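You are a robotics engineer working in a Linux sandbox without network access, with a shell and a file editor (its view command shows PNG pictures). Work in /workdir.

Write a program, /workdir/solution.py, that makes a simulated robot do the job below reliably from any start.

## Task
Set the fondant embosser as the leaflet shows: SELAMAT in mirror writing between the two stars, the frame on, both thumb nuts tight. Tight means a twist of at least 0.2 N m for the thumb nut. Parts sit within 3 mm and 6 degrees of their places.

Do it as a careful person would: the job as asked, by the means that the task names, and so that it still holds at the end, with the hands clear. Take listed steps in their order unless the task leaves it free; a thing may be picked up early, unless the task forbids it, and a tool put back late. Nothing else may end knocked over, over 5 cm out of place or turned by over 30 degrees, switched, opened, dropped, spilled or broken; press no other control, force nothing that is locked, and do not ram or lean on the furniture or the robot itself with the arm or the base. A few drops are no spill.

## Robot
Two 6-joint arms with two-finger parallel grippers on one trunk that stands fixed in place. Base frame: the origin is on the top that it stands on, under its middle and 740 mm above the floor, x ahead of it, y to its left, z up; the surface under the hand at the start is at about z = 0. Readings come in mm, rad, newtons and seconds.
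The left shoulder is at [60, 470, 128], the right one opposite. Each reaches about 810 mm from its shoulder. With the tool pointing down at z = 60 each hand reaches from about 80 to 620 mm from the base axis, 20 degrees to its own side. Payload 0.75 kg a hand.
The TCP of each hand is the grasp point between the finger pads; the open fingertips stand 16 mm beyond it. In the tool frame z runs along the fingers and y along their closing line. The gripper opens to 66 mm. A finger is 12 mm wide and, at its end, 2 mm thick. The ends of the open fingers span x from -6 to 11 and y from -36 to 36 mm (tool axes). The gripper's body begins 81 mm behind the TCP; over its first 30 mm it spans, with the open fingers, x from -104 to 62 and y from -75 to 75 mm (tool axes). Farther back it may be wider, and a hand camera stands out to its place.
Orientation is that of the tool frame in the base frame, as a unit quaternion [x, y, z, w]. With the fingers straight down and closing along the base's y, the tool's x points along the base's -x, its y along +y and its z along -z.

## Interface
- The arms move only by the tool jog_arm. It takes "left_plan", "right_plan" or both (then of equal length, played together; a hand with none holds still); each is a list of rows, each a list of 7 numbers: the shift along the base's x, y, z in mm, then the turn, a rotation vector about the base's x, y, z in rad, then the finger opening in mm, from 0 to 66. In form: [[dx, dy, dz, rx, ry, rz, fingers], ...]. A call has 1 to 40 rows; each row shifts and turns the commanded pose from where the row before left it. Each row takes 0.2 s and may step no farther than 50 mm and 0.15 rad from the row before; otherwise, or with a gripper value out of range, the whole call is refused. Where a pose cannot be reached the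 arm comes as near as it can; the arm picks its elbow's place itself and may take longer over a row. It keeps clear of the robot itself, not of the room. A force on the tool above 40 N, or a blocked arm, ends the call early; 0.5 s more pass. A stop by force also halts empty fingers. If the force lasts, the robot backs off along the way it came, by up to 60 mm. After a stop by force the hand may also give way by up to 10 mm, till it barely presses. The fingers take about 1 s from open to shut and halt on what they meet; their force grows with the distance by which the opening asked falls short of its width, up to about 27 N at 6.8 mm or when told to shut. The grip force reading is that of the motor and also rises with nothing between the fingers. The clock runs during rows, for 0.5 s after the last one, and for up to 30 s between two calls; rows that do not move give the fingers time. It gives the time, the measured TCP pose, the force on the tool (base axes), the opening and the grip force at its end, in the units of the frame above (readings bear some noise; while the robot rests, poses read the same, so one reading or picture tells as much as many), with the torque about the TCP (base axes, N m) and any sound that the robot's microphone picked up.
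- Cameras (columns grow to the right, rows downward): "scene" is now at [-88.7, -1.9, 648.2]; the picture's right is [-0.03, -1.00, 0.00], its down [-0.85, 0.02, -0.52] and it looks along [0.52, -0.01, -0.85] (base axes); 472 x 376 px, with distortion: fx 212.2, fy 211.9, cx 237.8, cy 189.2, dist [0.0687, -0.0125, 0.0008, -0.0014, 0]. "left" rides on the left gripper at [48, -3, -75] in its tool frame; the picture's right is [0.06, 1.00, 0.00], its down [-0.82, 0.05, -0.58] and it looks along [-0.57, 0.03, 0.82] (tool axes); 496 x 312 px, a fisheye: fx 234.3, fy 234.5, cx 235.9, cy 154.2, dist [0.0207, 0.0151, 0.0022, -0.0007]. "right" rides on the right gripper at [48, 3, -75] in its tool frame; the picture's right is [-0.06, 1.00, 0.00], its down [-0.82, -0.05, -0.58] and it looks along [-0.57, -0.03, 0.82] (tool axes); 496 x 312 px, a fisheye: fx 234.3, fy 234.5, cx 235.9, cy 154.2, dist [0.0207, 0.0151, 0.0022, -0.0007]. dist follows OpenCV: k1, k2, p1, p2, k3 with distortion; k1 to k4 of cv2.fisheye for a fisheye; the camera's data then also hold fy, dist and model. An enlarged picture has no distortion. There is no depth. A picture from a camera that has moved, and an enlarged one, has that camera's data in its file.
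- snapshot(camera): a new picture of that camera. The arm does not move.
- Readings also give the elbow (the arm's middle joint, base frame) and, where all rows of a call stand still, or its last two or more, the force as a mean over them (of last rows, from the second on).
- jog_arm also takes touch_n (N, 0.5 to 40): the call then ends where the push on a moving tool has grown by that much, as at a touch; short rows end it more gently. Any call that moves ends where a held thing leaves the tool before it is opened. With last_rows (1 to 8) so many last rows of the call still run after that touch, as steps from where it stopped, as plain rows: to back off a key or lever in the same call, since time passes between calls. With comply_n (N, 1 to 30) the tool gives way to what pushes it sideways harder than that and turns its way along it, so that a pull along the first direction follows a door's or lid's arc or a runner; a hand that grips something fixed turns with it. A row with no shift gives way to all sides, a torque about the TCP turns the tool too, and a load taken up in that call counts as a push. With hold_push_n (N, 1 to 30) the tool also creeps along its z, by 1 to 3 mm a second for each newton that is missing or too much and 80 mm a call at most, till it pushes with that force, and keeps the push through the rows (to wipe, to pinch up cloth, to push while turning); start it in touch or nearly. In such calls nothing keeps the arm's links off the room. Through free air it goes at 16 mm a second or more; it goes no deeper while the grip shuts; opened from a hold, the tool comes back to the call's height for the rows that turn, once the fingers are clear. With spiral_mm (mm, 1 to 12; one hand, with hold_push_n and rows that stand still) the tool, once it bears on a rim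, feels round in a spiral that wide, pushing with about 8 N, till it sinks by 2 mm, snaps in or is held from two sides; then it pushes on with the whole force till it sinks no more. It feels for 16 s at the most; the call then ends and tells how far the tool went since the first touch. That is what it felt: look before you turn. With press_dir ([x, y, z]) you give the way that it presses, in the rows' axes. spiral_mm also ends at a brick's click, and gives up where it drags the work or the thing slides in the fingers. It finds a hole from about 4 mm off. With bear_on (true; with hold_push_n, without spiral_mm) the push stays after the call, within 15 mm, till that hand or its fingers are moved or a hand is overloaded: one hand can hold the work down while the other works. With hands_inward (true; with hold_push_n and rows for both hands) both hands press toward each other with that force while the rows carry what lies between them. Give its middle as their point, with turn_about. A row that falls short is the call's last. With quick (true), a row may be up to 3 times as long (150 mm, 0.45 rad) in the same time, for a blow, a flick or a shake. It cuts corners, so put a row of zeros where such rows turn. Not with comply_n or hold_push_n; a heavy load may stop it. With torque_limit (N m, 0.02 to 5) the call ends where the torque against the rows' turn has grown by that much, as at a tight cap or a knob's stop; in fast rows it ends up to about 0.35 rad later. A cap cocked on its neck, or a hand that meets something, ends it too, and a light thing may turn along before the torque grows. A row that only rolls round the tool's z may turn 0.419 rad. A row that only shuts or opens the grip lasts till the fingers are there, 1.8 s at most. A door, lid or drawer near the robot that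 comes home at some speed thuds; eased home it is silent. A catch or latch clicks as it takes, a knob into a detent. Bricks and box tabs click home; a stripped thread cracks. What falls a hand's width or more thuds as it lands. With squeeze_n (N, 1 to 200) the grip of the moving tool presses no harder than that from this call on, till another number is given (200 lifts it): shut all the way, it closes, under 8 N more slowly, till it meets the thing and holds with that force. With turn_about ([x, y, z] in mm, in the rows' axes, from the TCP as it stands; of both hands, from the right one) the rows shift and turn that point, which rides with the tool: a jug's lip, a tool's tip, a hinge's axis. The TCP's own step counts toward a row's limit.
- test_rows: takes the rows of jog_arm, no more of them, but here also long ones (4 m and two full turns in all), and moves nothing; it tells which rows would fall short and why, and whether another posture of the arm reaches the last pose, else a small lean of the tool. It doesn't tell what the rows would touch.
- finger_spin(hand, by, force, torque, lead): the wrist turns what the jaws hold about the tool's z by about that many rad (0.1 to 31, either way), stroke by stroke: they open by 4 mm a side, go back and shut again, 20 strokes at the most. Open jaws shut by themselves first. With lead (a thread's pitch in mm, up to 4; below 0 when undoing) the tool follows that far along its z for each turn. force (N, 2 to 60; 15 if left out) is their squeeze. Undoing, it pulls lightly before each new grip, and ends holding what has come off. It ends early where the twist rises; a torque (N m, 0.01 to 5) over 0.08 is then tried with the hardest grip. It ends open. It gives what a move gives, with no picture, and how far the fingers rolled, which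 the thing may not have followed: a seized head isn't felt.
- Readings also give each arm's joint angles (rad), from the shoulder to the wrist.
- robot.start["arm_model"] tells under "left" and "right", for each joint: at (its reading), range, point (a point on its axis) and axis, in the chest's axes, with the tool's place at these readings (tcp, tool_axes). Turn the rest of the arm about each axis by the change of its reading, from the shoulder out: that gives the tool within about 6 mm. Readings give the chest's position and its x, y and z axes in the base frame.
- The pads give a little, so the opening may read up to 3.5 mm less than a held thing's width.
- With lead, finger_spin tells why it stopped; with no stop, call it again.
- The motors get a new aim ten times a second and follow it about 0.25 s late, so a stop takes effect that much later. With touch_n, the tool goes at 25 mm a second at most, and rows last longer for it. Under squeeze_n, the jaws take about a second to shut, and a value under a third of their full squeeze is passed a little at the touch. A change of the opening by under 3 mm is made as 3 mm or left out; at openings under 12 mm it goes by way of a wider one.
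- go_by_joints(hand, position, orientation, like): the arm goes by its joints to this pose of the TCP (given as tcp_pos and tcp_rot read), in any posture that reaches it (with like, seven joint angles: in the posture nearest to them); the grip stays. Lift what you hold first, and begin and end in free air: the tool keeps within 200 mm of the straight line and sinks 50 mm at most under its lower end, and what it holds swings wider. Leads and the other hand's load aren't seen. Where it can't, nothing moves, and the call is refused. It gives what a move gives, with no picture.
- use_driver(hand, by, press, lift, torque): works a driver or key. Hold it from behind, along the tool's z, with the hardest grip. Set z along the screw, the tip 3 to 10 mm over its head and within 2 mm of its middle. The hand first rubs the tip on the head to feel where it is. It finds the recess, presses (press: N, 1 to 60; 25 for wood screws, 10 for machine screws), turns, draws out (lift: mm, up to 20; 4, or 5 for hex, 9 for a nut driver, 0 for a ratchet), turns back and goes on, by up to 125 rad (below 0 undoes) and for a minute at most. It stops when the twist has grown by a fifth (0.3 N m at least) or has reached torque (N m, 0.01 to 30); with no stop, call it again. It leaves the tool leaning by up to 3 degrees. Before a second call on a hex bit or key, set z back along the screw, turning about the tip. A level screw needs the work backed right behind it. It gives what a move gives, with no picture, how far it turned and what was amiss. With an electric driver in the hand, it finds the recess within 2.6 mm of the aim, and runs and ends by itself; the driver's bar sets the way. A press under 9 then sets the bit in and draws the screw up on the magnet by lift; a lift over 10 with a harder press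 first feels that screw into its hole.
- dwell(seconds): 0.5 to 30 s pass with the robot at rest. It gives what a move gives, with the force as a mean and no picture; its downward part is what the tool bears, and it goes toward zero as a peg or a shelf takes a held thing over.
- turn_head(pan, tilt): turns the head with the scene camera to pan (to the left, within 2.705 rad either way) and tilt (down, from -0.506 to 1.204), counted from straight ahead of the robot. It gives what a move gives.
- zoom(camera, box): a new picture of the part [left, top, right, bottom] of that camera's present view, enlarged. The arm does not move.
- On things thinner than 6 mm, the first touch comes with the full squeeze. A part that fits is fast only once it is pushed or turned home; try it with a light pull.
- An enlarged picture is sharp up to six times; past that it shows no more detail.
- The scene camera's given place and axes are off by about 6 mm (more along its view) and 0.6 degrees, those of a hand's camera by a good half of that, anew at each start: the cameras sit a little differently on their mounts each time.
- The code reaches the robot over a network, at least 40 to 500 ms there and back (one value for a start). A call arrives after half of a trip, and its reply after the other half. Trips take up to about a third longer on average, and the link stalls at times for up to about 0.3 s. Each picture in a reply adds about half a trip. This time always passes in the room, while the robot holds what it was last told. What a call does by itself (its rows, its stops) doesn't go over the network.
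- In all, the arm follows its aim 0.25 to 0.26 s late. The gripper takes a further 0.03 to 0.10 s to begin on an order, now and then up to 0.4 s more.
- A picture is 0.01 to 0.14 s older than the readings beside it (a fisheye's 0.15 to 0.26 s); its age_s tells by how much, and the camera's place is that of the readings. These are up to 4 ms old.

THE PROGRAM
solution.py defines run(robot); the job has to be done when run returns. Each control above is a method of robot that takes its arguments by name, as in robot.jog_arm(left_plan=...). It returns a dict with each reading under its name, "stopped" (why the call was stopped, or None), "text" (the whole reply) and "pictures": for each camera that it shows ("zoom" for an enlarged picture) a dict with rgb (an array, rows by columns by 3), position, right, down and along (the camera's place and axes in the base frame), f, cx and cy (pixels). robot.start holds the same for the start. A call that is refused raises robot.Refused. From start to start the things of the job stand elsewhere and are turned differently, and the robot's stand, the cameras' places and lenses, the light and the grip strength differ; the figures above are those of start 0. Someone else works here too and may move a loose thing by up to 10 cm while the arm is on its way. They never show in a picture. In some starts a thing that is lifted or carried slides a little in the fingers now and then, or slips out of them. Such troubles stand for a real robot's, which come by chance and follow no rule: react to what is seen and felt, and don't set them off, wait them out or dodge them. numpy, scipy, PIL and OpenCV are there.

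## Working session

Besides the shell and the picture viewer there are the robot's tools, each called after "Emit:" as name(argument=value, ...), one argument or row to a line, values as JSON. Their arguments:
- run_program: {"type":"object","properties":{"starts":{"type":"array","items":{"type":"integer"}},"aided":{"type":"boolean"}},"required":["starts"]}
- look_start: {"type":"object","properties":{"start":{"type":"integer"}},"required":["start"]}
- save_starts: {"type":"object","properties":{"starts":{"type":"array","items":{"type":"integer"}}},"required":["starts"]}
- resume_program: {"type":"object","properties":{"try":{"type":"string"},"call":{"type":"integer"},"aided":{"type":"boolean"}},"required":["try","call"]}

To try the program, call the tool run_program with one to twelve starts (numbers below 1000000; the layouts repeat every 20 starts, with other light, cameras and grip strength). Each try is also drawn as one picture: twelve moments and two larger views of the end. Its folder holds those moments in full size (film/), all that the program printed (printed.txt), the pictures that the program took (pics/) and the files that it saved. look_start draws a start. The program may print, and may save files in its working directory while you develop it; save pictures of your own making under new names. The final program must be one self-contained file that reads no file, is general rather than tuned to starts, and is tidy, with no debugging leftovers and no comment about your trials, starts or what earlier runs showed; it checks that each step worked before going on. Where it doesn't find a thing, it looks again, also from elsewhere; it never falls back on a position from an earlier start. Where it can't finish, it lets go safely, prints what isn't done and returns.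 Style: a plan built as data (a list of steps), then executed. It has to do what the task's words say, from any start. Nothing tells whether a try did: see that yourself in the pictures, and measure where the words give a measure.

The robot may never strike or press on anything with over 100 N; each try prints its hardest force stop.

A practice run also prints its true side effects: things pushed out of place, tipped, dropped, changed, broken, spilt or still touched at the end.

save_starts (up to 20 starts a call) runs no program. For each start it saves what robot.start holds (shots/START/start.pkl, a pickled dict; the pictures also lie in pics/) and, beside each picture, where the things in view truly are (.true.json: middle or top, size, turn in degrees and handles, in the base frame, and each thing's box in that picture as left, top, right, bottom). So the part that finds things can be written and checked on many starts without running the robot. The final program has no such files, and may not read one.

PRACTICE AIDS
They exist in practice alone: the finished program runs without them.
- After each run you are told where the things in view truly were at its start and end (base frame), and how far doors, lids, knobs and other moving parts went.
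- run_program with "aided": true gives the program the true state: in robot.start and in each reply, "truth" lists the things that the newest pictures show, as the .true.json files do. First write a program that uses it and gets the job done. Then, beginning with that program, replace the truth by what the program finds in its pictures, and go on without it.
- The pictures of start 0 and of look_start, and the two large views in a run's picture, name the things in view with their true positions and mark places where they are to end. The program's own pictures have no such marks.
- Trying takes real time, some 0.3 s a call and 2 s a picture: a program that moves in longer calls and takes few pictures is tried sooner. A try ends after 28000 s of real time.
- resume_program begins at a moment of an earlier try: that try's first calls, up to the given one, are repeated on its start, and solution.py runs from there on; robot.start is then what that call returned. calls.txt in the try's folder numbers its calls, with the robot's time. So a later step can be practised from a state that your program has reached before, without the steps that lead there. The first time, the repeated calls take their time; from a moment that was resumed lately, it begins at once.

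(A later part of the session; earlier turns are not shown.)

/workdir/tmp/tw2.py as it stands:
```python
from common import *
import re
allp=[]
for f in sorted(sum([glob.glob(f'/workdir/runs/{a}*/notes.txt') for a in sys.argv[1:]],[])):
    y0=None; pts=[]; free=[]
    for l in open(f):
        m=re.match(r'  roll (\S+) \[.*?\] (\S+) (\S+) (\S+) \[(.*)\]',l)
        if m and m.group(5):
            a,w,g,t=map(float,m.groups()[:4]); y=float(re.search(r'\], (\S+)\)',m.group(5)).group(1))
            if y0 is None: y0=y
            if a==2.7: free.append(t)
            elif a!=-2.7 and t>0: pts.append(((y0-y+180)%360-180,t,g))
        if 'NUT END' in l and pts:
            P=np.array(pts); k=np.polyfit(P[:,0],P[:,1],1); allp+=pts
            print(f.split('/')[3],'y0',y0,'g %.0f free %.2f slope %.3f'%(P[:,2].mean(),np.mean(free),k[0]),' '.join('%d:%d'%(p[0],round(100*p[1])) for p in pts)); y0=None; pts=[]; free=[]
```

Emit:
run_program(
  starts=[0,9,11,12,13,15],
  aided=true,
)

```text
start 0: the program ran to its end; ended at 1342 s after 729 calls; force stops 0; side effects: none; picture: runs/039_start0/film.png
truly, at the start (base frame, mm): star tile middle [230.0, 268.0, 26.0], turned 48.0 degrees; letter t tile middle [239.0, -301.0, 26.0], turned 96.0 degrees; letter a tile middle [428.0, 157.0, 26.0], turned -172.0 degrees; letter m tile middle [352.0, -236.0, 26.0], turned -39.0 degrees; letter a tile middle [191.0, 4.0, 26.0], turned 34.0 degrees; letter l tile middle [188.0, -104.0, 26.0], turned 164.0 degrees; letter e tile middle [389.0, 216.0, 26.0], turned -17.0 degrees; letter s tile middle [366.0, 272.0, 26.0], turned 110.0 degrees; star tile middle [368.0, -285.0, 26.0], turned -92.0 degrees; clamp frame middle [425.0, -35.0, 28.0], turned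 -90.0 degrees; thumb nut middle [425.0, -245.0, 24.0], turned 180.0 degrees; thumb nut middle [425.0, -310.0, 24.0], turned 180.0 degrees; embosser bed middle [305.0, -35.0, 34.0], turned -90.0 degrees; embosser work board middle [325.0, -35.0, 12.0], turned -90.0 degrees; fondant embosser leaflet middle [642.0, -19.0, 133.0], turned -89.0 degrees
truly, at the end (base frame, mm): star tile middle [305.0, 63.0, 38.0], turned 90.0 degrees; letter t tile middle [305.0, 38.0, 38.0], turned -90.0 degrees; letter a tile middle [304.0, -34.0, 38.0], turned -90.0 degrees; letter m tile middle [305.0, -10.0, 38.0], turned -90.0 degrees; letter a tile middle [304.0, 14.0, 38.0], turned -90.0 degrees; letter l tile middle [304.0, -60.0, 38.0], turned -90.0 degrees; letter e tile middle [305.0, -84.0, 38.0], turned -90.0 degrees; letter s tile middle [304.0, -109.0, 38.0], turned 90.0 degrees; star tile middle [304.0, -133.0, 38.0], turned -90.0 degrees; clamp frame middle [304.0, -34.0, 35.0], turned -90.0 degrees; thumb nut middle [305.0, 103.0, 49.0], turned 127.0 degrees; thumb nut middle [304.0, -173.0, 49.0], turned 173.0 degrees
The embosser is set.
calls 729 pictures 177 cpu 88

start 9: the program ran to its end; ended at 1464 s after 851 calls; force stops 0; side effects: none; picture: runs/039_start9/film.png
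truly, at the start (base frame, mm): star tile middle [270.0, 320.0, 26.0], turned -146.0 degrees; letter t tile middle [203.0, -134.0, 26.0], turned -167.0 degrees; letter a tile middle [370.0, 51.0, 26.0], turned 174.0 degrees; letter m tile middle [347.0, -228.0, 26.0], turned -93.0 degrees; letter a tile middle [202.0, 21.0, 26.0], turned 119.0 degrees; letter l tile middle [217.0, -213.0, 26.0], turned 47.0 degrees; letter e tile middle [394.0, 317.0, 26.0], turned -97.0 degrees; letter s tile middle [452.0, 259.0, 26.0], turned -157.0 degrees; star tile middle [381.0, -373.0, 26.0], turned 168.0 degrees; clamp frame middle [425.0, -35.0, 28.0], turned -90.0 degrees; thumb nut middle [407.0, -252.0, 24.0], turned 123.0 degrees; thumb nut middle [423.0, -320.0, 24.0], turned 59.0 degrees; embosser bed middle [305.0, -35.0, 34.0], turned -90.0 degrees; embosser work board middle [325.0, -35.0, 12.0], turned -90.0 degrees; fondant embosser leaflet middle [620.0, 1.0, 133.0], turned -94.0 degrees
truly, at the end (base frame, mm): star tile middle [305.0, 63.0, 38.0], turned -90.0 degrees; letter t tile middle [304.0, 38.0, 38.0], turned -90.0 degrees; letter a tile middle [304.0, 14.0, 38.0], turned -91.0 degrees; letter m tile middle [304.0, -11.0, 38.0], turned -90.0 degrees; letter a tile middle [304.0, -36.0, 38.0], turned -90.0 degrees; letter l tile middle [304.0, -60.0, 38.0], turned -90.0 degrees; letter e tile middle [304.0, -84.0, 38.0], turned -90.0 degrees; letter s tile middle [303.0, -109.0, 38.0], turned -90.0 degrees; star tile middle [303.0, -134.0, 38.0], turned -90.0 degrees; clamp frame middle [304.0, -36.0, 35.0], turned -90.0 degrees; thumb nut middle [305.0, 103.0, 49.0], turned 84.0 degrees; thumb nut middle [303.0, -173.0, 49.0], turned 39.0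 degrees; embosser bed middle [304.0, -35.0, 34.0], turned -90.0 degrees
seat the T in pocket 2: the part is not where it was
seat the L in pocket 6: the part doesn't go home
seat the frame: the fingers missed the part
The embosser is set.
calls 851 pictures 250 cpu 124

start 11: the program ran to its end; ended at 1199 s after 644 calls; force stops 0; side effects: none; picture: runs/039_start11/film.png
truly, at the start (base frame, mm): star tile middle [248.0, 255.0, 26.0], turned -102.0 degrees; letter t tile middle [216.0, -19.0, 26.0], turned 52.0 degrees; letter a tile middle [396.0, 163.0, 26.0], turned -164.0 degrees; letter m tile middle [283.0, -228.0, 26.0], turned -50.0 degrees; letter a tile middle [235.0, 162.0, 26.0], turned 80.0 degrees; letter l tile middle [180.0, -110.0, 26.0], turned -31.0 degrees; letter e tile middle [468.0, 209.0, 26.0], turned -152.0 degrees; letter s tile middle [347.0, 270.0, 26.0], turned -34.0 degrees; star tile middle [430.0, -384.0, 26.0], turned -11.0 degrees; clamp frame middle [425.0, -35.0, 28.0], turned -90.0 degrees; thumb nut middle [433.0, -225.0, 24.0], turned -159.0 degrees; thumb nut middle [425.0, -310.0, 24.0], turned 180.0 degrees; embosser bed middle [305.0, -35.0, 34.0], turned -90.0 degrees; embosser work board middle [325.0, -35.0, 12.0], turned -90.0 degrees; fondant embosser leaflet middle [637.0, -105.0, 133.0], turned -85.0 degrees
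truly, at the end (base frame, mm): star tile middle [303.0, 64.0, 38.0], turned -90.0 degrees; letter t tile middle [303.0, 39.0, 38.0], turned -90.0 degrees; letter a tile middle [304.0, -34.0, 38.0], turned -90.0 degrees; letter m tile middle [304.0, -10.0, 38.0], turned -90.0 degrees; letter a tile middle [304.0, 15.0, 38.0], turned -90.0 degrees; letter l tile middle [304.0, -59.0, 38.0], turned -90.0 degrees; letter e tile middle [304.0, -83.0, 38.0], turned -90.0 degrees; letter s tile middle [305.0, -107.0, 38.0], turned -89.0 degrees; star tile middle [304.0, -132.0, 38.0], turned 91.0 degrees; clamp frame middle [304.0, -33.0, 35.0], turned -90.0 degrees; thumb nut middle [303.0, 104.0, 49.0], turned 179.0 degrees; thumb nut middle [305.0, -172.0, 49.0], turned 145.0 degrees
The embosser is set.
calls 644 pictures 172 cpu 80

start 12: the program ran to its end; ended at 1654 s after 875 calls; force stops 0; side effects: none; picture: runs/039_start12/film.png
truly, at the start (base frame, mm): star tile middle [209.0, 120.0, 26.0], turned 118.0 degrees; letter t tile middle [265.0, -260.0, 26.0], turned -142.0 degrees; letter a tile middle [284.0, 162.0, 26.0], turned 166.0 degrees; letter m tile middle [316.0, -231.0, 26.0], turned -26.0 degrees; letter a tile middle [191.0, 28.0, 26.0], turned -34.0 degrees; letter l tile middle [207.0, -363.0, 26.0], turned -28.0 degrees; letter e tile middle [329.0, 321.0, 26.0], turned -13.0 degrees; letter s tile middle [278.0, 335.0, 26.0], turned -24.0 degrees; star tile middle [396.0, -408.0, 26.0], turned 86.0 degrees; clamp frame middle [425.0, -35.0, 28.0], turned -90.0 degrees; thumb nut middle [425.0, -245.0, 24.0], turned 180.0 degrees; thumb nut middle [425.0, -310.0, 24.0], turned 180.0 degrees; embosser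 bed middle [305.0, -35.0, 34.0], turned -90.0 degrees; embosser work board middle [325.0, -35.0, 12.0], turned -90.0 degrees; fondant embosser leaflet middle [603.0, -37.0, 133.0], turned -92.0 degrees
truly, at the end (base frame, mm): star tile middle [304.0, 63.0, 38.0], turned 90.0 degrees; letter t tile middle [304.0, 38.0, 38.0], turned -90.0 degrees; letter a tile middle [304.0, -35.0, 38.0], turned -91.0 degrees; letter m tile middle [304.0, -11.0, 38.0], turned -90.0 degrees; letter a tile middle [304.0, 14.0, 38.0], turned -91.0 degrees; letter l tile middle [303.0, -60.0, 38.0], turned -91.0 degrees; letter e tile middle [303.0, -84.0, 38.0], turned -91.0 degrees; letter s tile middle [303.0, -109.0, 38.0], turned -91.0 degrees; star tile middle [302.0, -133.0, 38.0], turned 90.0 degrees; clamp frame middle [304.0, -34.0, 35.0], turned -91.0 degrees; thumb nut middle [305.0, 103.0, 49.0], turned 151.0 degrees; thumb nut middle [302.0, -173.0, 49.0], turned 160.0 degrees
seat the T in pocket 2: the part is not where it was
tighten the left thumb nut: the nut is not tight on the frame
The embosser is set.
calls 875 pictures 246 cpu 105

start 13: the program ran to its end; ended at 1307 s after 711 calls; force stops 0; side effects: none; picture: runs/039_start13/film.png
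truly, at the start (base frame, mm): star tile middle [225.0, 73.0, 26.0], turned -3.0 degrees; letter t tile middle [269.0, -397.0, 26.0], turned 133.0 degrees; letter a tile middle [395.0, 161.0, 26.0], turned 150.0 degrees; letter m tile middle [371.0, -206.0, 26.0], turned 171.0 degrees; letter a tile middle [234.0, 5.0, 26.0], turned 89.0 degrees; letter l tile middle [202.0, -136.0, 26.0], turned -26.0 degrees; letter e tile middle [397.0, 322.0, 26.0], turned 154.0 degrees; letter s tile middle [325.0, 296.0, 26.0], turned -141.0 degrees; star tile middle [374.0, -338.0, 26.0], turned -120.0 degrees; clamp frame middle [425.0, -35.0, 28.0], turned -90.0 degrees; thumb nut middle [425.0, -245.0, 24.0], turned 180.0 degrees; thumb nut middle [440.0, -298.0, 24.0], turned 88.0 degrees; embosser bed middle [305.0, -35.0, 34.0], turned -90.0 degrees; embosser work board middle [325.0, -35.0, 12.0], turned -90.0 degrees; fondant embosser leaflet middle [636.0, -61.0, 133.0], turned -98.0 degrees
truly, at the end (base frame, mm): star tile middle [306.0, 62.0, 38.0], turned -90.0 degrees; letter t tile middle [305.0, 38.0, 38.0], turned -90.0 degrees; letter a tile middle [305.0, -35.0, 38.0], turned -90.0 degrees; letter m tile middle [305.0, -11.0, 38.0], turned -90.0 degrees; letter a tile middle [306.0, 14.0, 38.0], turned -90.0 degrees; letter l tile middle [305.0, -60.0, 38.0], turned -90.0 degrees; letter e tile middle [305.0, -84.0, 38.0], turned -90.0 degrees; letter s tile middle [305.0, -109.0, 38.0], turned -90.0 degrees; star tile middle [305.0, -133.0, 38.0], turned -89.0 degrees; clamp frame middle [305.0, -35.0, 35.0], turned -90.0 degrees; thumb nut middle [305.0, 103.0, 49.0], turned 123.0 degrees; thumb nut middle [305.0, -173.0, 49.0], turned 56.0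 degrees; embosser bed middle [305.0, -35.0, 34.0], turned -90.0 degrees
The embosser is set.
calls 711 pictures 175 cpu 96

start 15: the program ran to its end; ended at 700 s after 495 calls; force stops 0; side effects: none; picture: runs/039_start15/film.png
truly, at the start (base frame, mm): star tile middle [256.0, 297.0, 26.0], turned -1.0 degrees; letter t tile middle [231.0, -336.0, 26.0], turned 11.0 degrees; letter a tile middle [414.0, 157.0, 26.0], turned -81.0 degrees; letter m tile middle [345.0, -245.0, 26.0], turned -93.0 degrees; letter a tile middle [160.0, 211.0, 19.0], turned 89.0 degrees; letter l tile middle [197.0, -184.0, 26.0], turned -162.0 degrees; letter e tile middle [311.0, 298.0, 26.0], turned -101.0 degrees; letter s tile middle [321.0, 214.0, 26.0], turned 8.0 degrees; star tile middle [391.0, -405.0, 26.0], turned 62.0 degrees; clamp frame middle [425.0, -35.0, 28.0], turned -90.0 degrees; thumb nut middle [425.0, -245.0, 24.0], turned 180.0 degrees; thumb nut middle [425.0, -310.0, 24.0], turned 180.0 degrees; embosser bed middle [305.0, -35.0, 34.0], turned -90.0 degrees; embosser work board middle [325.0, -35.0, 12.0], turned -90.0 degrees; fondant embosser leaflet middle [596.0, -4.0, 133.0], turned -90.0 degrees
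truly, at the end (base frame, mm): star tile middle [305.0, 63.0, 38.0], turned -90.0 degrees; letter t tile middle [304.0, 38.0, 38.0], turned -90.0 degrees; letter a tile middle [305.0, 14.0, 38.0], turned -90.0 degrees; letter m tile middle [305.0, -10.0, 38.0], turned -90.0 degrees; letter a tile middle [306.0, -35.0, 38.0], turned -90.0 degrees; letter l tile middle [304.0, -60.0, 38.0], turned -90.0 degrees; letter e tile middle [305.0, -84.0, 38.0], turned -90.0 degrees; letter s tile middle [321.0, 214.0, 26.0], turned 8.0 degrees; star tile middle [391.0, -405.0, 26.0], turned 62.0 degrees; clamp frame middle [425.0, -35.0, 28.0], turned -90.0 degrees; thumb nut middle [425.0, -245.0, 24.0], turned 180.0 degrees; thumb nut middle [425.0, -310.0, 24.0], turned 180.0 degrees
seat the E in pocket 7: no hand can bring the part
seat the S in pocket 8: no hand can bring the part
Not done: seat the S in pocket 8; seat the * in pocket 9; survey the row of tiles; seat the frame; seat the left thumb nut; tighten the left thumb nut
calls 495 pictures 338 cpu 177
```

```bash
cd /workdir; for d in runs/03[5789]*; do echo $d $(stat -c %y $d/notes.txt | cut -c12-19); done | tr '\n' ';'; echo; cd tmp; python3 tw2.py 039; cd ..; grep -n "STEP seat the S" -A3 runs/039_start15/notes.txt | head -8 | cut -c1-150;  grep -n "TROUBLE" -A26 runs/039_start15/notes.txt | head -28 | cut -c1-150
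```

```text
runs/035_start0 12:05:26;runs/035_start10 12:03:50;runs/035_start17 12:01:14;runs/035_start5 12:01:10;runs/035_start6 12:08:37;runs/035_start7 12:06:38;runs/037_start26 13:00:33;runs/037_start28 12:55:06;runs/037_start34 12:56:57;runs/037_start37 12:59:43;runs/038_start0 13:58:31;runs/039_start0 14:50:26;runs/039_start11 14:42:24;runs/039_start12 15:01:28;runs/039_start13 14:49:58;runs/039_start15 14:24:21;runs/039_start9 14:53:43;
039_start0 y0 147.0 g 26 free 0.04 slope 0.011 6:1 6:8 6:1 6:9 6:15 8:19 9:16 11:18 12:21 14:24 15:24 17:29 17:27 18:29 18:14 18:21 19:31 19:27 19:22 19:21 20:22 20:28 20:25 20:21 20:16 20:20
039_start0 y0 -169.0 g 27 free 0.03 slope 0.005 -4:8 -4:14 -3:16 -1:17 1:20 3:17 4:23 7:23 8:24 10:27 12:33 14:31 15:31 15:10 15:21 16:28 16:30 16:26 16:24 17:22 17:23 17:29 17:26 18:28 18:25 18:14
039_start11 y0 -163.0 g 33 free 0.05 slope 0.023 6:6 6:9 6:6 6:15 7:14 9:23 11:22 12:22 14:26 16:30 17:39 18:37
039_start11 y0 165.0 g 31 free 0.04 slope 0.021 6:2 6:11 6:5 6:7 6:10 7:20 8:22 10:29 12:26 14:27 15:28 17:24 18:35 20:43
039_start12 y0 174.0 g 22 free 0.03 slope -0.005 11:3 11:7 11:14 12:23 12:23 13:24 14:24 15:19 15:22 15:22 15:17 15:17 16:12 16:11 16:12 16:13 16:11 16:9 16:9 16:8 16:6 16:17 16:19 16:25 17:22 17:22 17:21 17:20 18:3 18:23 18:18 18:16 19:15 19:13 19:15 19:12 19:11 19:6 19:1 19:5 19:12 19:10 19:25
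039_start12 y0 155.0 g 21 free nan slope 0.011 0:3 0:2 0:9 0:18 0:20 1:30 1:29 1:23 1:24 2:17 2:4 2:22 2:26 2:24 3:21 3:18 3:17 3:23 3:22 3:15 3:17 3:10 3:7 3:10 3:4 3:9 3:17 3:21 4:28 4:24 4:27
039_start12 y0 179.0 g 22 free 0.06 slope 0.008 10:6 10:8 10:4 10:16 10:23 11:23 12:23 14:26 14:26 14:17 15:22 15:19 15:23 15:23 16:19 16:20 16:19 16:14 16:11 16:12 16:11 16:9 16:16 16:20 17:17 17:30 17:11 17:15 17:17 18:28 18:30 18:28 19:26 19:16 19:17
039_start13 y0 149.0 g 31 free 0.04 slope 0.011 7:4 7:4 7:6 8:11 9:14 11:18 13:17 14:23 16:23 18:29 20:27 21:27 22:31 22:35 22:1 22:23 23:28 23:30 24:34 24:29 24:29 25:23 25:34 25:26 26:29 26:27 26:24
039_start13 y0 75.0 g 31 free 0.03 slope 0.008 -4:14 -4:7 -4:13 -3:11 -1:20 1:17 3:19 5:22 7:23 8:24 10:22 12:29 13:28 13:3 13:9 14:15 14:25 14:36 16:34 17:35 19:38
039_start9 y0 106.0 g 33 free 0.03 slope 0.046 16:9 16:7 16:17 16:25 17:29 18:32 20:37 21:35
039_start9 y0 60.0 g 32 free 0.02 slope 0.009 -4:15 -2:16 1:20 2:14 2:13 2:12 2:5 2:12 3:20 5:18 6:22 8:22 10:23 12:20 12:2 12:12 12:22 13:27 15:31 16:31 18:32 20:38 21:40
239:STEP seat the S in pocket 8 265 506.1
240-TROUBLE no hand can bring the part
241-STEP free_hands both hands 265 506.1
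242-STEP survey the parts 267 514.7
--
261:STEP seat the S in pocket 8 286 514.7
262-TROUBLE no hand can bring the part
263-STEP free_hands both hands 286 514.7
169:TROUBLE no hand can bring the part
170-STEP free_hands both hands 193 401.4
171-STEP survey the parts 195 409.5
172-CALL 196 snapshot {'camera': 'scene'} taken
173-bed 0.79 [301.45 -33.47  13.94   0.01  -0.03  -0.42]
174-frame 0.84 [421.09 -34.3   24.84  -0.15  -0.45  -0.59]
175-  seat * True 0.67 [ 0.2   0.41  0.08  0.53 -0.07  0.33]
176-  seat T True 0.77 [-0.86 -0.37  0.3   0.67 -0.13  0.71]
177-  seat A True 0.8 [ 0.13  0.34  0.11  1.16 -0.25  0.04]
178-  seat M True 0.78 [-0.06  0.76  0.31  0.89 -0.1  -0.14]
179-  seat A True 0.77 [ 0.14  0.58  0.04  0.27  0.4  -0.43]
180-  seat L True 0.71 [-0.65 -0.1   0.05  0.74 -0.42  0.2 ]
181-  peak nut 0.56 [[ 420. -312.   26.]]
182-  found nut 1.35 ('nut', 0, 1.35, 0)
183-  peak nut 0.58 [[ 420. -246.   26.]]
184-  found nut 1.35 ('nut', 0, 1.35, 0)
185-  peak ? 0.79 [[ 392. -410.   26.]]
186-  found * 1.51 ('*', 1, 1.51, 20)
187-  peak ? 0.58 [[32.  8. 26.]]
188-  found ? 1.12 ('?', 0, 0.88, 3) ('?', 90, 1.0, 0) ('?', 117, 1.24, 0)
189-  peak ? 0.52 [[314. 304.  26.]]
190-  found ? 1.17 ('?', 1, 1.17, 5) ('?', 178, 0.8, 0) ('E', 5, 1.23, 8)
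191-STEP seat the E in pocket 7 214 409.5
192:TROUBLE no hand can bring the part
193-STEP free_hands both hands 214 409.5
194-STEP survey the parts 214 409.5
195-CALL 215 snapshot {'camera': 'scene'} taken
196-bed 0.79 [301.43 -33.46  13.97   0.01  -0.02  -0.42]
numpy/_core/fromnumeric.py:3860: RuntimeWarning: Mean of empty slice.
  return _methods._mean(a, axis=axis, dtype=dtype,
numpy/_core/_methods.py:144: RuntimeWarning: invalid value encountered in scalar divide
  ret = ret.dtype.type(ret / rcount)
```

```bash
cd /workdir && wc -l src/*.py && cat build.py && cat src/f_survey.py
```

```text
  109 src/a_geom.py
  223 src/b_shapes.py
  244 src/c_view.py
  306 src/d_arm.py
  299 src/e_world.py
  215 src/f_survey.py
  358 src/g_job.py
   47 src/z_debug.py
 1801 total
import glob,sys
# python3 build.py dev|final [extra files replacing the job]
mode=sys.argv[1]; extra=sys.argv[2:]
parts=[f for f in sorted(glob.glob('/workdir/src/[a-y]_*.py'))]+extra
if mode=='dev': parts.append('/workdir/src/z_debug.py')
s='\n\n\n'.join(open(f).read().strip('\n') for f in parts)+'\n'
import os,json
if mode=='dev': s+='STATIC = %r\n'%(json.load(open('/workdir/shots/%s/pics/000_scene.true.json'%os.environ['S']))['things'][-3:] if 'S' in os.environ else None)
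if mode=='final': s=''.join(l for l in s.splitlines(True) if not l.rstrip().endswith('# DBG'))
open('/workdir/solution.py','w').write(s); compile(s,'solution.py','exec'); print(len(s.splitlines()),'lines')
# ---------------------------------------------------------------- finding the parts

FIELD = [(x, y, z) for x, half in ((30, 360), (130, 590), (600, 590)) for y in (-half, half) for z in (0, 40)]
MIDDLE = (325, 0)
PLATE = ((-27, -155, PLATE_TOP), (27, 155, 45))

# The ways in which a part may lie, each a tilt and a spin in degrees: upright, on a face, or leaning on something.
STANCES = [[(0, 0)], [(90, 0), (180, 0)], list(itertools.product(range(15, 180, 15), range(0, 180, 15)))]


def largest_patch(mask):
    count, labels, stats, _ = cv2.connectedComponentsWithStats(mask.astype(np.uint8))
    return np.argwhere(labels == 1 + stats[1:, 4].argmax())[:, ::-1] if count > 1 else np.zeros((0, 2), int)


def along_sight(view, T, length):
    """The covariance of a pose whose distance from the camera may be off by this length."""
    ray = np.r_[length * unit(T[:3, 3] - view.camera[:3, 3]), 0, 0, 0]
    return np.outer(ray, ray)


class Surveyor:
    def __init__(self, robot, world):
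        self.robot, self.world, self.correction = robot, world, np.eye(4)

    def survey(self):
        """Finds everything anew with the scene camera."""
        if self.world.board is None:
            self.robot.turn_head(pan=0.0, tilt=1.0)
        self.read_scene(self.panorama())

    def read_scene(self, view):
        world = self.world
        if world.board is None:
            self.find_board(view)
        self.find_bed(view)
        self.take_in_wood(view)
        self.find_leaflet(view)
        known, world.things = {seat.name: world.at_seat(seat) for seat in SEATS}, []
        self.find_frame(view, known[FRAME_SEAT.name])
        for seat in (*NUT_SEATS, *TILE_SEATS):
            self.check_seat(view, seat, known[seat.name])
        self.search(view, 0.72)

    def panorama(self):
        """One large picture of the field, put together from enlarged ones."""
        lens = self.robot.snapshot(camera="scene")["pictures"]["scene"]
        points, f = apply(inv(camera_pose(lens)), FIELD), 1300
        left, top, right, bottom = zoom_box(lens, points, 0)
        outline = f * points[:, :2] / points[:, 2:]
        origin, size = outline.min(0), np.ptp(outline, axis=0).astype(int).tolist()
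        rgb = np.zeros((size[1], size[0], 3), np.uint8)
        for y in np.linspace(top, bottom - 63, 2 + (bottom - top - 64) // 58).astype(int).tolist():
            for x in np.linspace(left, right - 79, 2 + (right - left - 80) // 74).astype(int).tolist():
                part = self.robot.zoom(camera="scene", box=[x, y, x + 79, y + 63])["pictures"]["zoom"]
                scale = f / part["f"]
                warp = np.c_[scale * np.eye(2), -scale * np.array([part["cx"], part["cy"]]) - origin]
                cv2.warpAffine(part["rgb"], warp, size, rgb, cv2.INTER_LINEAR, cv2.BORDER_TRANSPARENT)
        picture = {"rgb": rgb, "f": f, "cx": -origin[0], "cy": -origin[1]}
        record("pano", {**part, **picture, "rgb": cv2.imencode(".png", rgb)[1]}, self.correction, self.world.board, self.world.bed, [(t.kind, t.pose, t.doubt is SURE) for t in self.world.things], SPY[0].truth)  # DBG
        return View(picture, self.correction @ camera_pose(lens))

    def take_in_wood(self, view):
        """Other colours are told from that of the board."""
        wood = view.region(self.world.board, BOARD) & (self.marked(view).covered == 0)
        if wood.any():
            view.wood = np.median(view.image[wood][::7], 0)

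    def marked(self, view):
        """The view with all that is known marked in it. On the bed's plate, only paleness tells nothing."""
        def hulls(blocks):
            return [apply(T, corners(np.add(box, [[-2], [2]]))) for T, box in blocks if T is not None]

        world = self.world
        view = view.behind([], hulls([(world.bed, SHAPES["bed"].bounds)]))
        view = view.behind([], [apply(world.bed, corners(PLATE))], PALE)
        return view.behind([], hulls([(world.leaflet, SHAPES["leaflet"].bounds), *world.blocks()]))

    # the large things

    def find_flat(self, view, shape, z, cov, depths=(0,)):
        """Seeks a large thing that lies at height z anywhere on the table, first as seen from above."""
        top = view.from_above(z + BOARD_TOP)
        found = [guess for yaw in np.arange(-4, 5) * 0.3
                 for guess in top.guesses(shape, flat(*MIDDLE, z, yaw), spread(70, 0.1, 1e-4, 0.12), 3)]
        fits = [top.fit(shape, T, spread(8, 0.1, 1e-4, 0.03), 2) for _, T in sorted(found, key=lambda f: -f[0])[:8]]
        starts = [moved(fit.pose, depth * view.camera[:3, 2])
                  for fit in sorted(fits, key=lambda fit: -fit.share)[:3] for depth in depths]
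        return max((view.fit(shape, T, cov) for T in starts), key=lambda fit: fit.share)

    def find_board(self, view):
        """The board is known to lie level, so it also tells how the camera truly sits."""
        fit = self.find_flat(view, SHAPES["board"], 0, spread(8, 6, 0.012, 0.01), (-30, -15, 0, 15, 30))
        note("board", fit.share, step_between(np.eye(4), fit.pose))  # DBG
        if fit.share < 0.45:
            raise Trouble("the board is nowhere to be seen")
        self.world.board = flat(*fit.pose[:2, 3], 0, yaw_of(fit.pose))
        self.correction = self.world.board @ inv(fit.pose)
        view.camera = self.correction @ view.camera

    def find_bed(self, view):
        world, (shape, parts), fit = self.world, self.world.bed_now(), None
        if world.bed is not None:
            covers = [block for thing in world.seated() if thing not in parts for block in thing.blocks]
            fit = view.behind(covers).fit(shape, world.bed, spread(4, 0.5, 0.002, 0.03))
        if fit is None or fit.share < 0.5:
            fit = self.find_flat(view, shape, BOARD_TOP, spread(3, 0.5, 0.002, 0.015))
        note("bed", fit.share, step_between(np.eye(4), fit.pose))  # DBG
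        if fit.share < 0.35:
            raise Trouble("the bed is nowhere to be seen")
        world.move_bed(fit.pose)

    def find_leaflet(self, view):
        """The leaflet is the one large white thing off the board; it leans back from its lower edge."""
        self.world.leaflet = None
        top = self.marked(view).from_above(4)
        white = (top.pale > 0.75) & ~top.region(self.world.board, BOARD)
        white = cv2.morphologyEx(white.astype(np.uint8), cv2.MORPH_CLOSE, np.ones((3, 3)))
        patch = largest_patch(cv2.morphologyEx(white, cv2.MORPH_OPEN, np.ones((3, 27))))
        if len(patch) > 500:
            ends = top.on_level(cv2.approxPolyDP(cv2.convexHull(patch), 3, True), 4)
            a, b = min(zip(ends, np.roll(ends, 1, 0)), key=lambda e: (e[0] + e[1])[0] - norm(e[0] - e[1]))
            T = flat(*(a + b) / 2, np.arctan((a - b)[0] / (b - a)[1])) @ pose(turn(0.35 * Y))
            self.world.leaflet = view.fit(SHAPES["leaflet"], T, spread(15, 0.5, 0.01, 0.02)).pose

    def find_frame(self, view, known):
        """The frame is the one large purple thing. It may lie at any height."""
        leaflet = [apply(T, corners(SHAPES["leaflet"].bounds)) for T in [self.world.leaflet] if T is not None]
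        top, fits = view.behind([], leaflet).from_above(30), []
        patch = largest_patch(cv2.erode(np.uint8(top.purple > 0.7), np.ones((3, 3))))
        if len(patch) < 500:
            return
        outline = view.project(top.on_level(cv2.boxPoints(cv2.minAreaRect(patch)), 30))
        for z in (4, 18, 30, 44, 58):
            ring = view.on_level(outline, z)
            length = max(np.diff(ring, axis=0), key=norm)
            T = flat(*ring.mean(0)[:2], z - FRAME_TOP / 2, np.arctan(-length[0] / (length[1] + 1e-9)))
            fits.append(view.fit(SHAPES["frame"], T, spread(4, 6, 0.08, 0.02)))
        fit = max(fits, key=lambda fit: fit.share)
        note("frame", fit.share, step_between(np.eye(4), fit.pose))  # DBG
        frame = Thing("frame", fit.pose, spread(3, 4, 0.04, 0.01))
        same = known and norm(np.diff(view.project(np.array([known.pose[:3, 3], fit.pose[:3, 3]])), axis=0)) < 14
        if fit.share > 0.4:
            self.world.things.append(known if same else frame)

    # the small things

    def check_seat(self, view, seat, known):
        """A part that a hand has seen seated stays so for as long as this picture agrees."""
        world, goal = self.world, self.world.bed @ seat.pose
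        doubt = spread(1, 3 if seat.kind == "nut" else 1, 0.01, 0.015)
        view = view.behind(world.covers(None))
        fit = view.fit(SHAPES[seat.kind], known.pose if known else goal, doubt, 2)
        off = offset_from(goal, Thing(seat.kind, fit.pose))
        if fit.share < 0.5 or norm(off[:2]) > 3 or norm(off[3:]) > 0.09:
            return
        if seat.kind == "nut":
            agrees = view.close_up(fit.pose[:3, 3], 1).explains("nut", fit.pose)[0] > 200
        else:
            agrees = known is not None or view.read_glyph(fit.pose, doubt, 3)[0].kind == seat.kind
        note("  seat", seat.kind, agrees, fit.share, step_between(goal, fit.pose))  # DBG
        if agrees:
            world.things.append(known or Thing(seat.kind, fit.pose, 4 * doubt))

    def search(self, view, least):
        """Adds the tiles and nuts beyond the known ones that the view shows with at least this score."""
        for kind in ("nut", "?"):
            tried = np.zeros((300, 600), np.uint8)
            for _ in range(self.world.lacking()[kind] + 3):
                marked = self.marked(view)
                top = marked.from_above(26)
                mask = np.float32(top.amber > 0.6 if kind == "nut" else (top.pale > 0.75) + 2 * (top.purple > 0.6))
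                heat = (cv2.GaussianBlur(mask, (0, 0), 5) - 1.2 * cv2.GaussianBlur(mask, (0, 0), 16)) * (tried == 0)
                _, peak, _, pixel = cv2.minMaxLoc(heat)
                if peak < 0.1 or self.world.lacking()[kind] <= 0:
                    break
                cv2.circle(tried, pixel, 8, 1, -1)
                note("  peak", kind, peak, top.on_level(pixel, 26))  # DBG
                score, thing = self.identify(marked, kind, top.on_level(pixel, 26)[0])
                if score > least:
                    thing.pose = self.world.resting(thing.shape, thing.pose, view.camera[:3, 3])
                    self.world.things.append(thing)

    def identify(self, view, kind, point):
        """Tries how a tile or nut near this point may lie; gives the way that fits best, and its score."""
        found = []
        dbg = []  # DBG
        middle = view.on_level(view.project(point), self.world.level(*point[:2]) + 14)[0]
        rough, fine = view.close_up(middle, 1), view.close_up(middle, 2)
        for oddness, stances in enumerate(STANCES):
            poses = [flat(*middle, yaw) @ pose(turn(np.radians(tilt) * X)) @ flat(0, 0, -14, np.radians(spin))
                     for tilt, spin in stances if kind != "nut" or spin == 0 for yaw in np.arange(-3.14, 3.13, 0.262)]
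            guesses = sorted((rough.explains(kind, T, 11) for T in poses), key=lambda guess: -guess[0])
            starts = []
            for _, T in guesses[:4 + len(guesses) // 20]:
                if all(norm(offset_from(other, Thing(kind, T))[3:]) > 0.2 + 0.1 * oddness for other in starts):
                    starts.append(T)
            found += [self.examine(fine, kind, T, oddness) for T in starts[:10]]
            dbg.append(max(found[-len(starts[:10]):], key=lambda f: f[0])[1].dbg)  # DBG
            score, thing = max(found, key=lambda f: f[0])
            if score > 1.33 and thing.kind != "?":
                break
        note("  found", thing.kind, float(score), *dbg)  # DBG
        return score, thing

    def examine(self, view, kind, T, oddness):
        """The part that fits best near this pose, and its score."""
        cov = spread(1.5, 1, 0.12 if oddness > 1 else 0.02, 0.12) + along_sight(view, T, 8)
        reading = view.rate(kind, T, cov)
        if kind != "nut":
            reading, clear = view.read_glyph(reading.pose, cov, 3)
            kind = reading.kind if clear and self.world.lacking()[reading.kind] > 0 else "?"
        thing = Thing(kind, reading.pose, spread(3, 3, 0.06, 0.06))
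        thing.dbg = (kind, round(np.degrees(tilt_of(thing.pose))), round(reading.score, 2), round(100 * np.diff(getattr(view, "rival", (0, 0)))[0]))  # DBG
        return reading.score - 0.06 * oddness, thing
```

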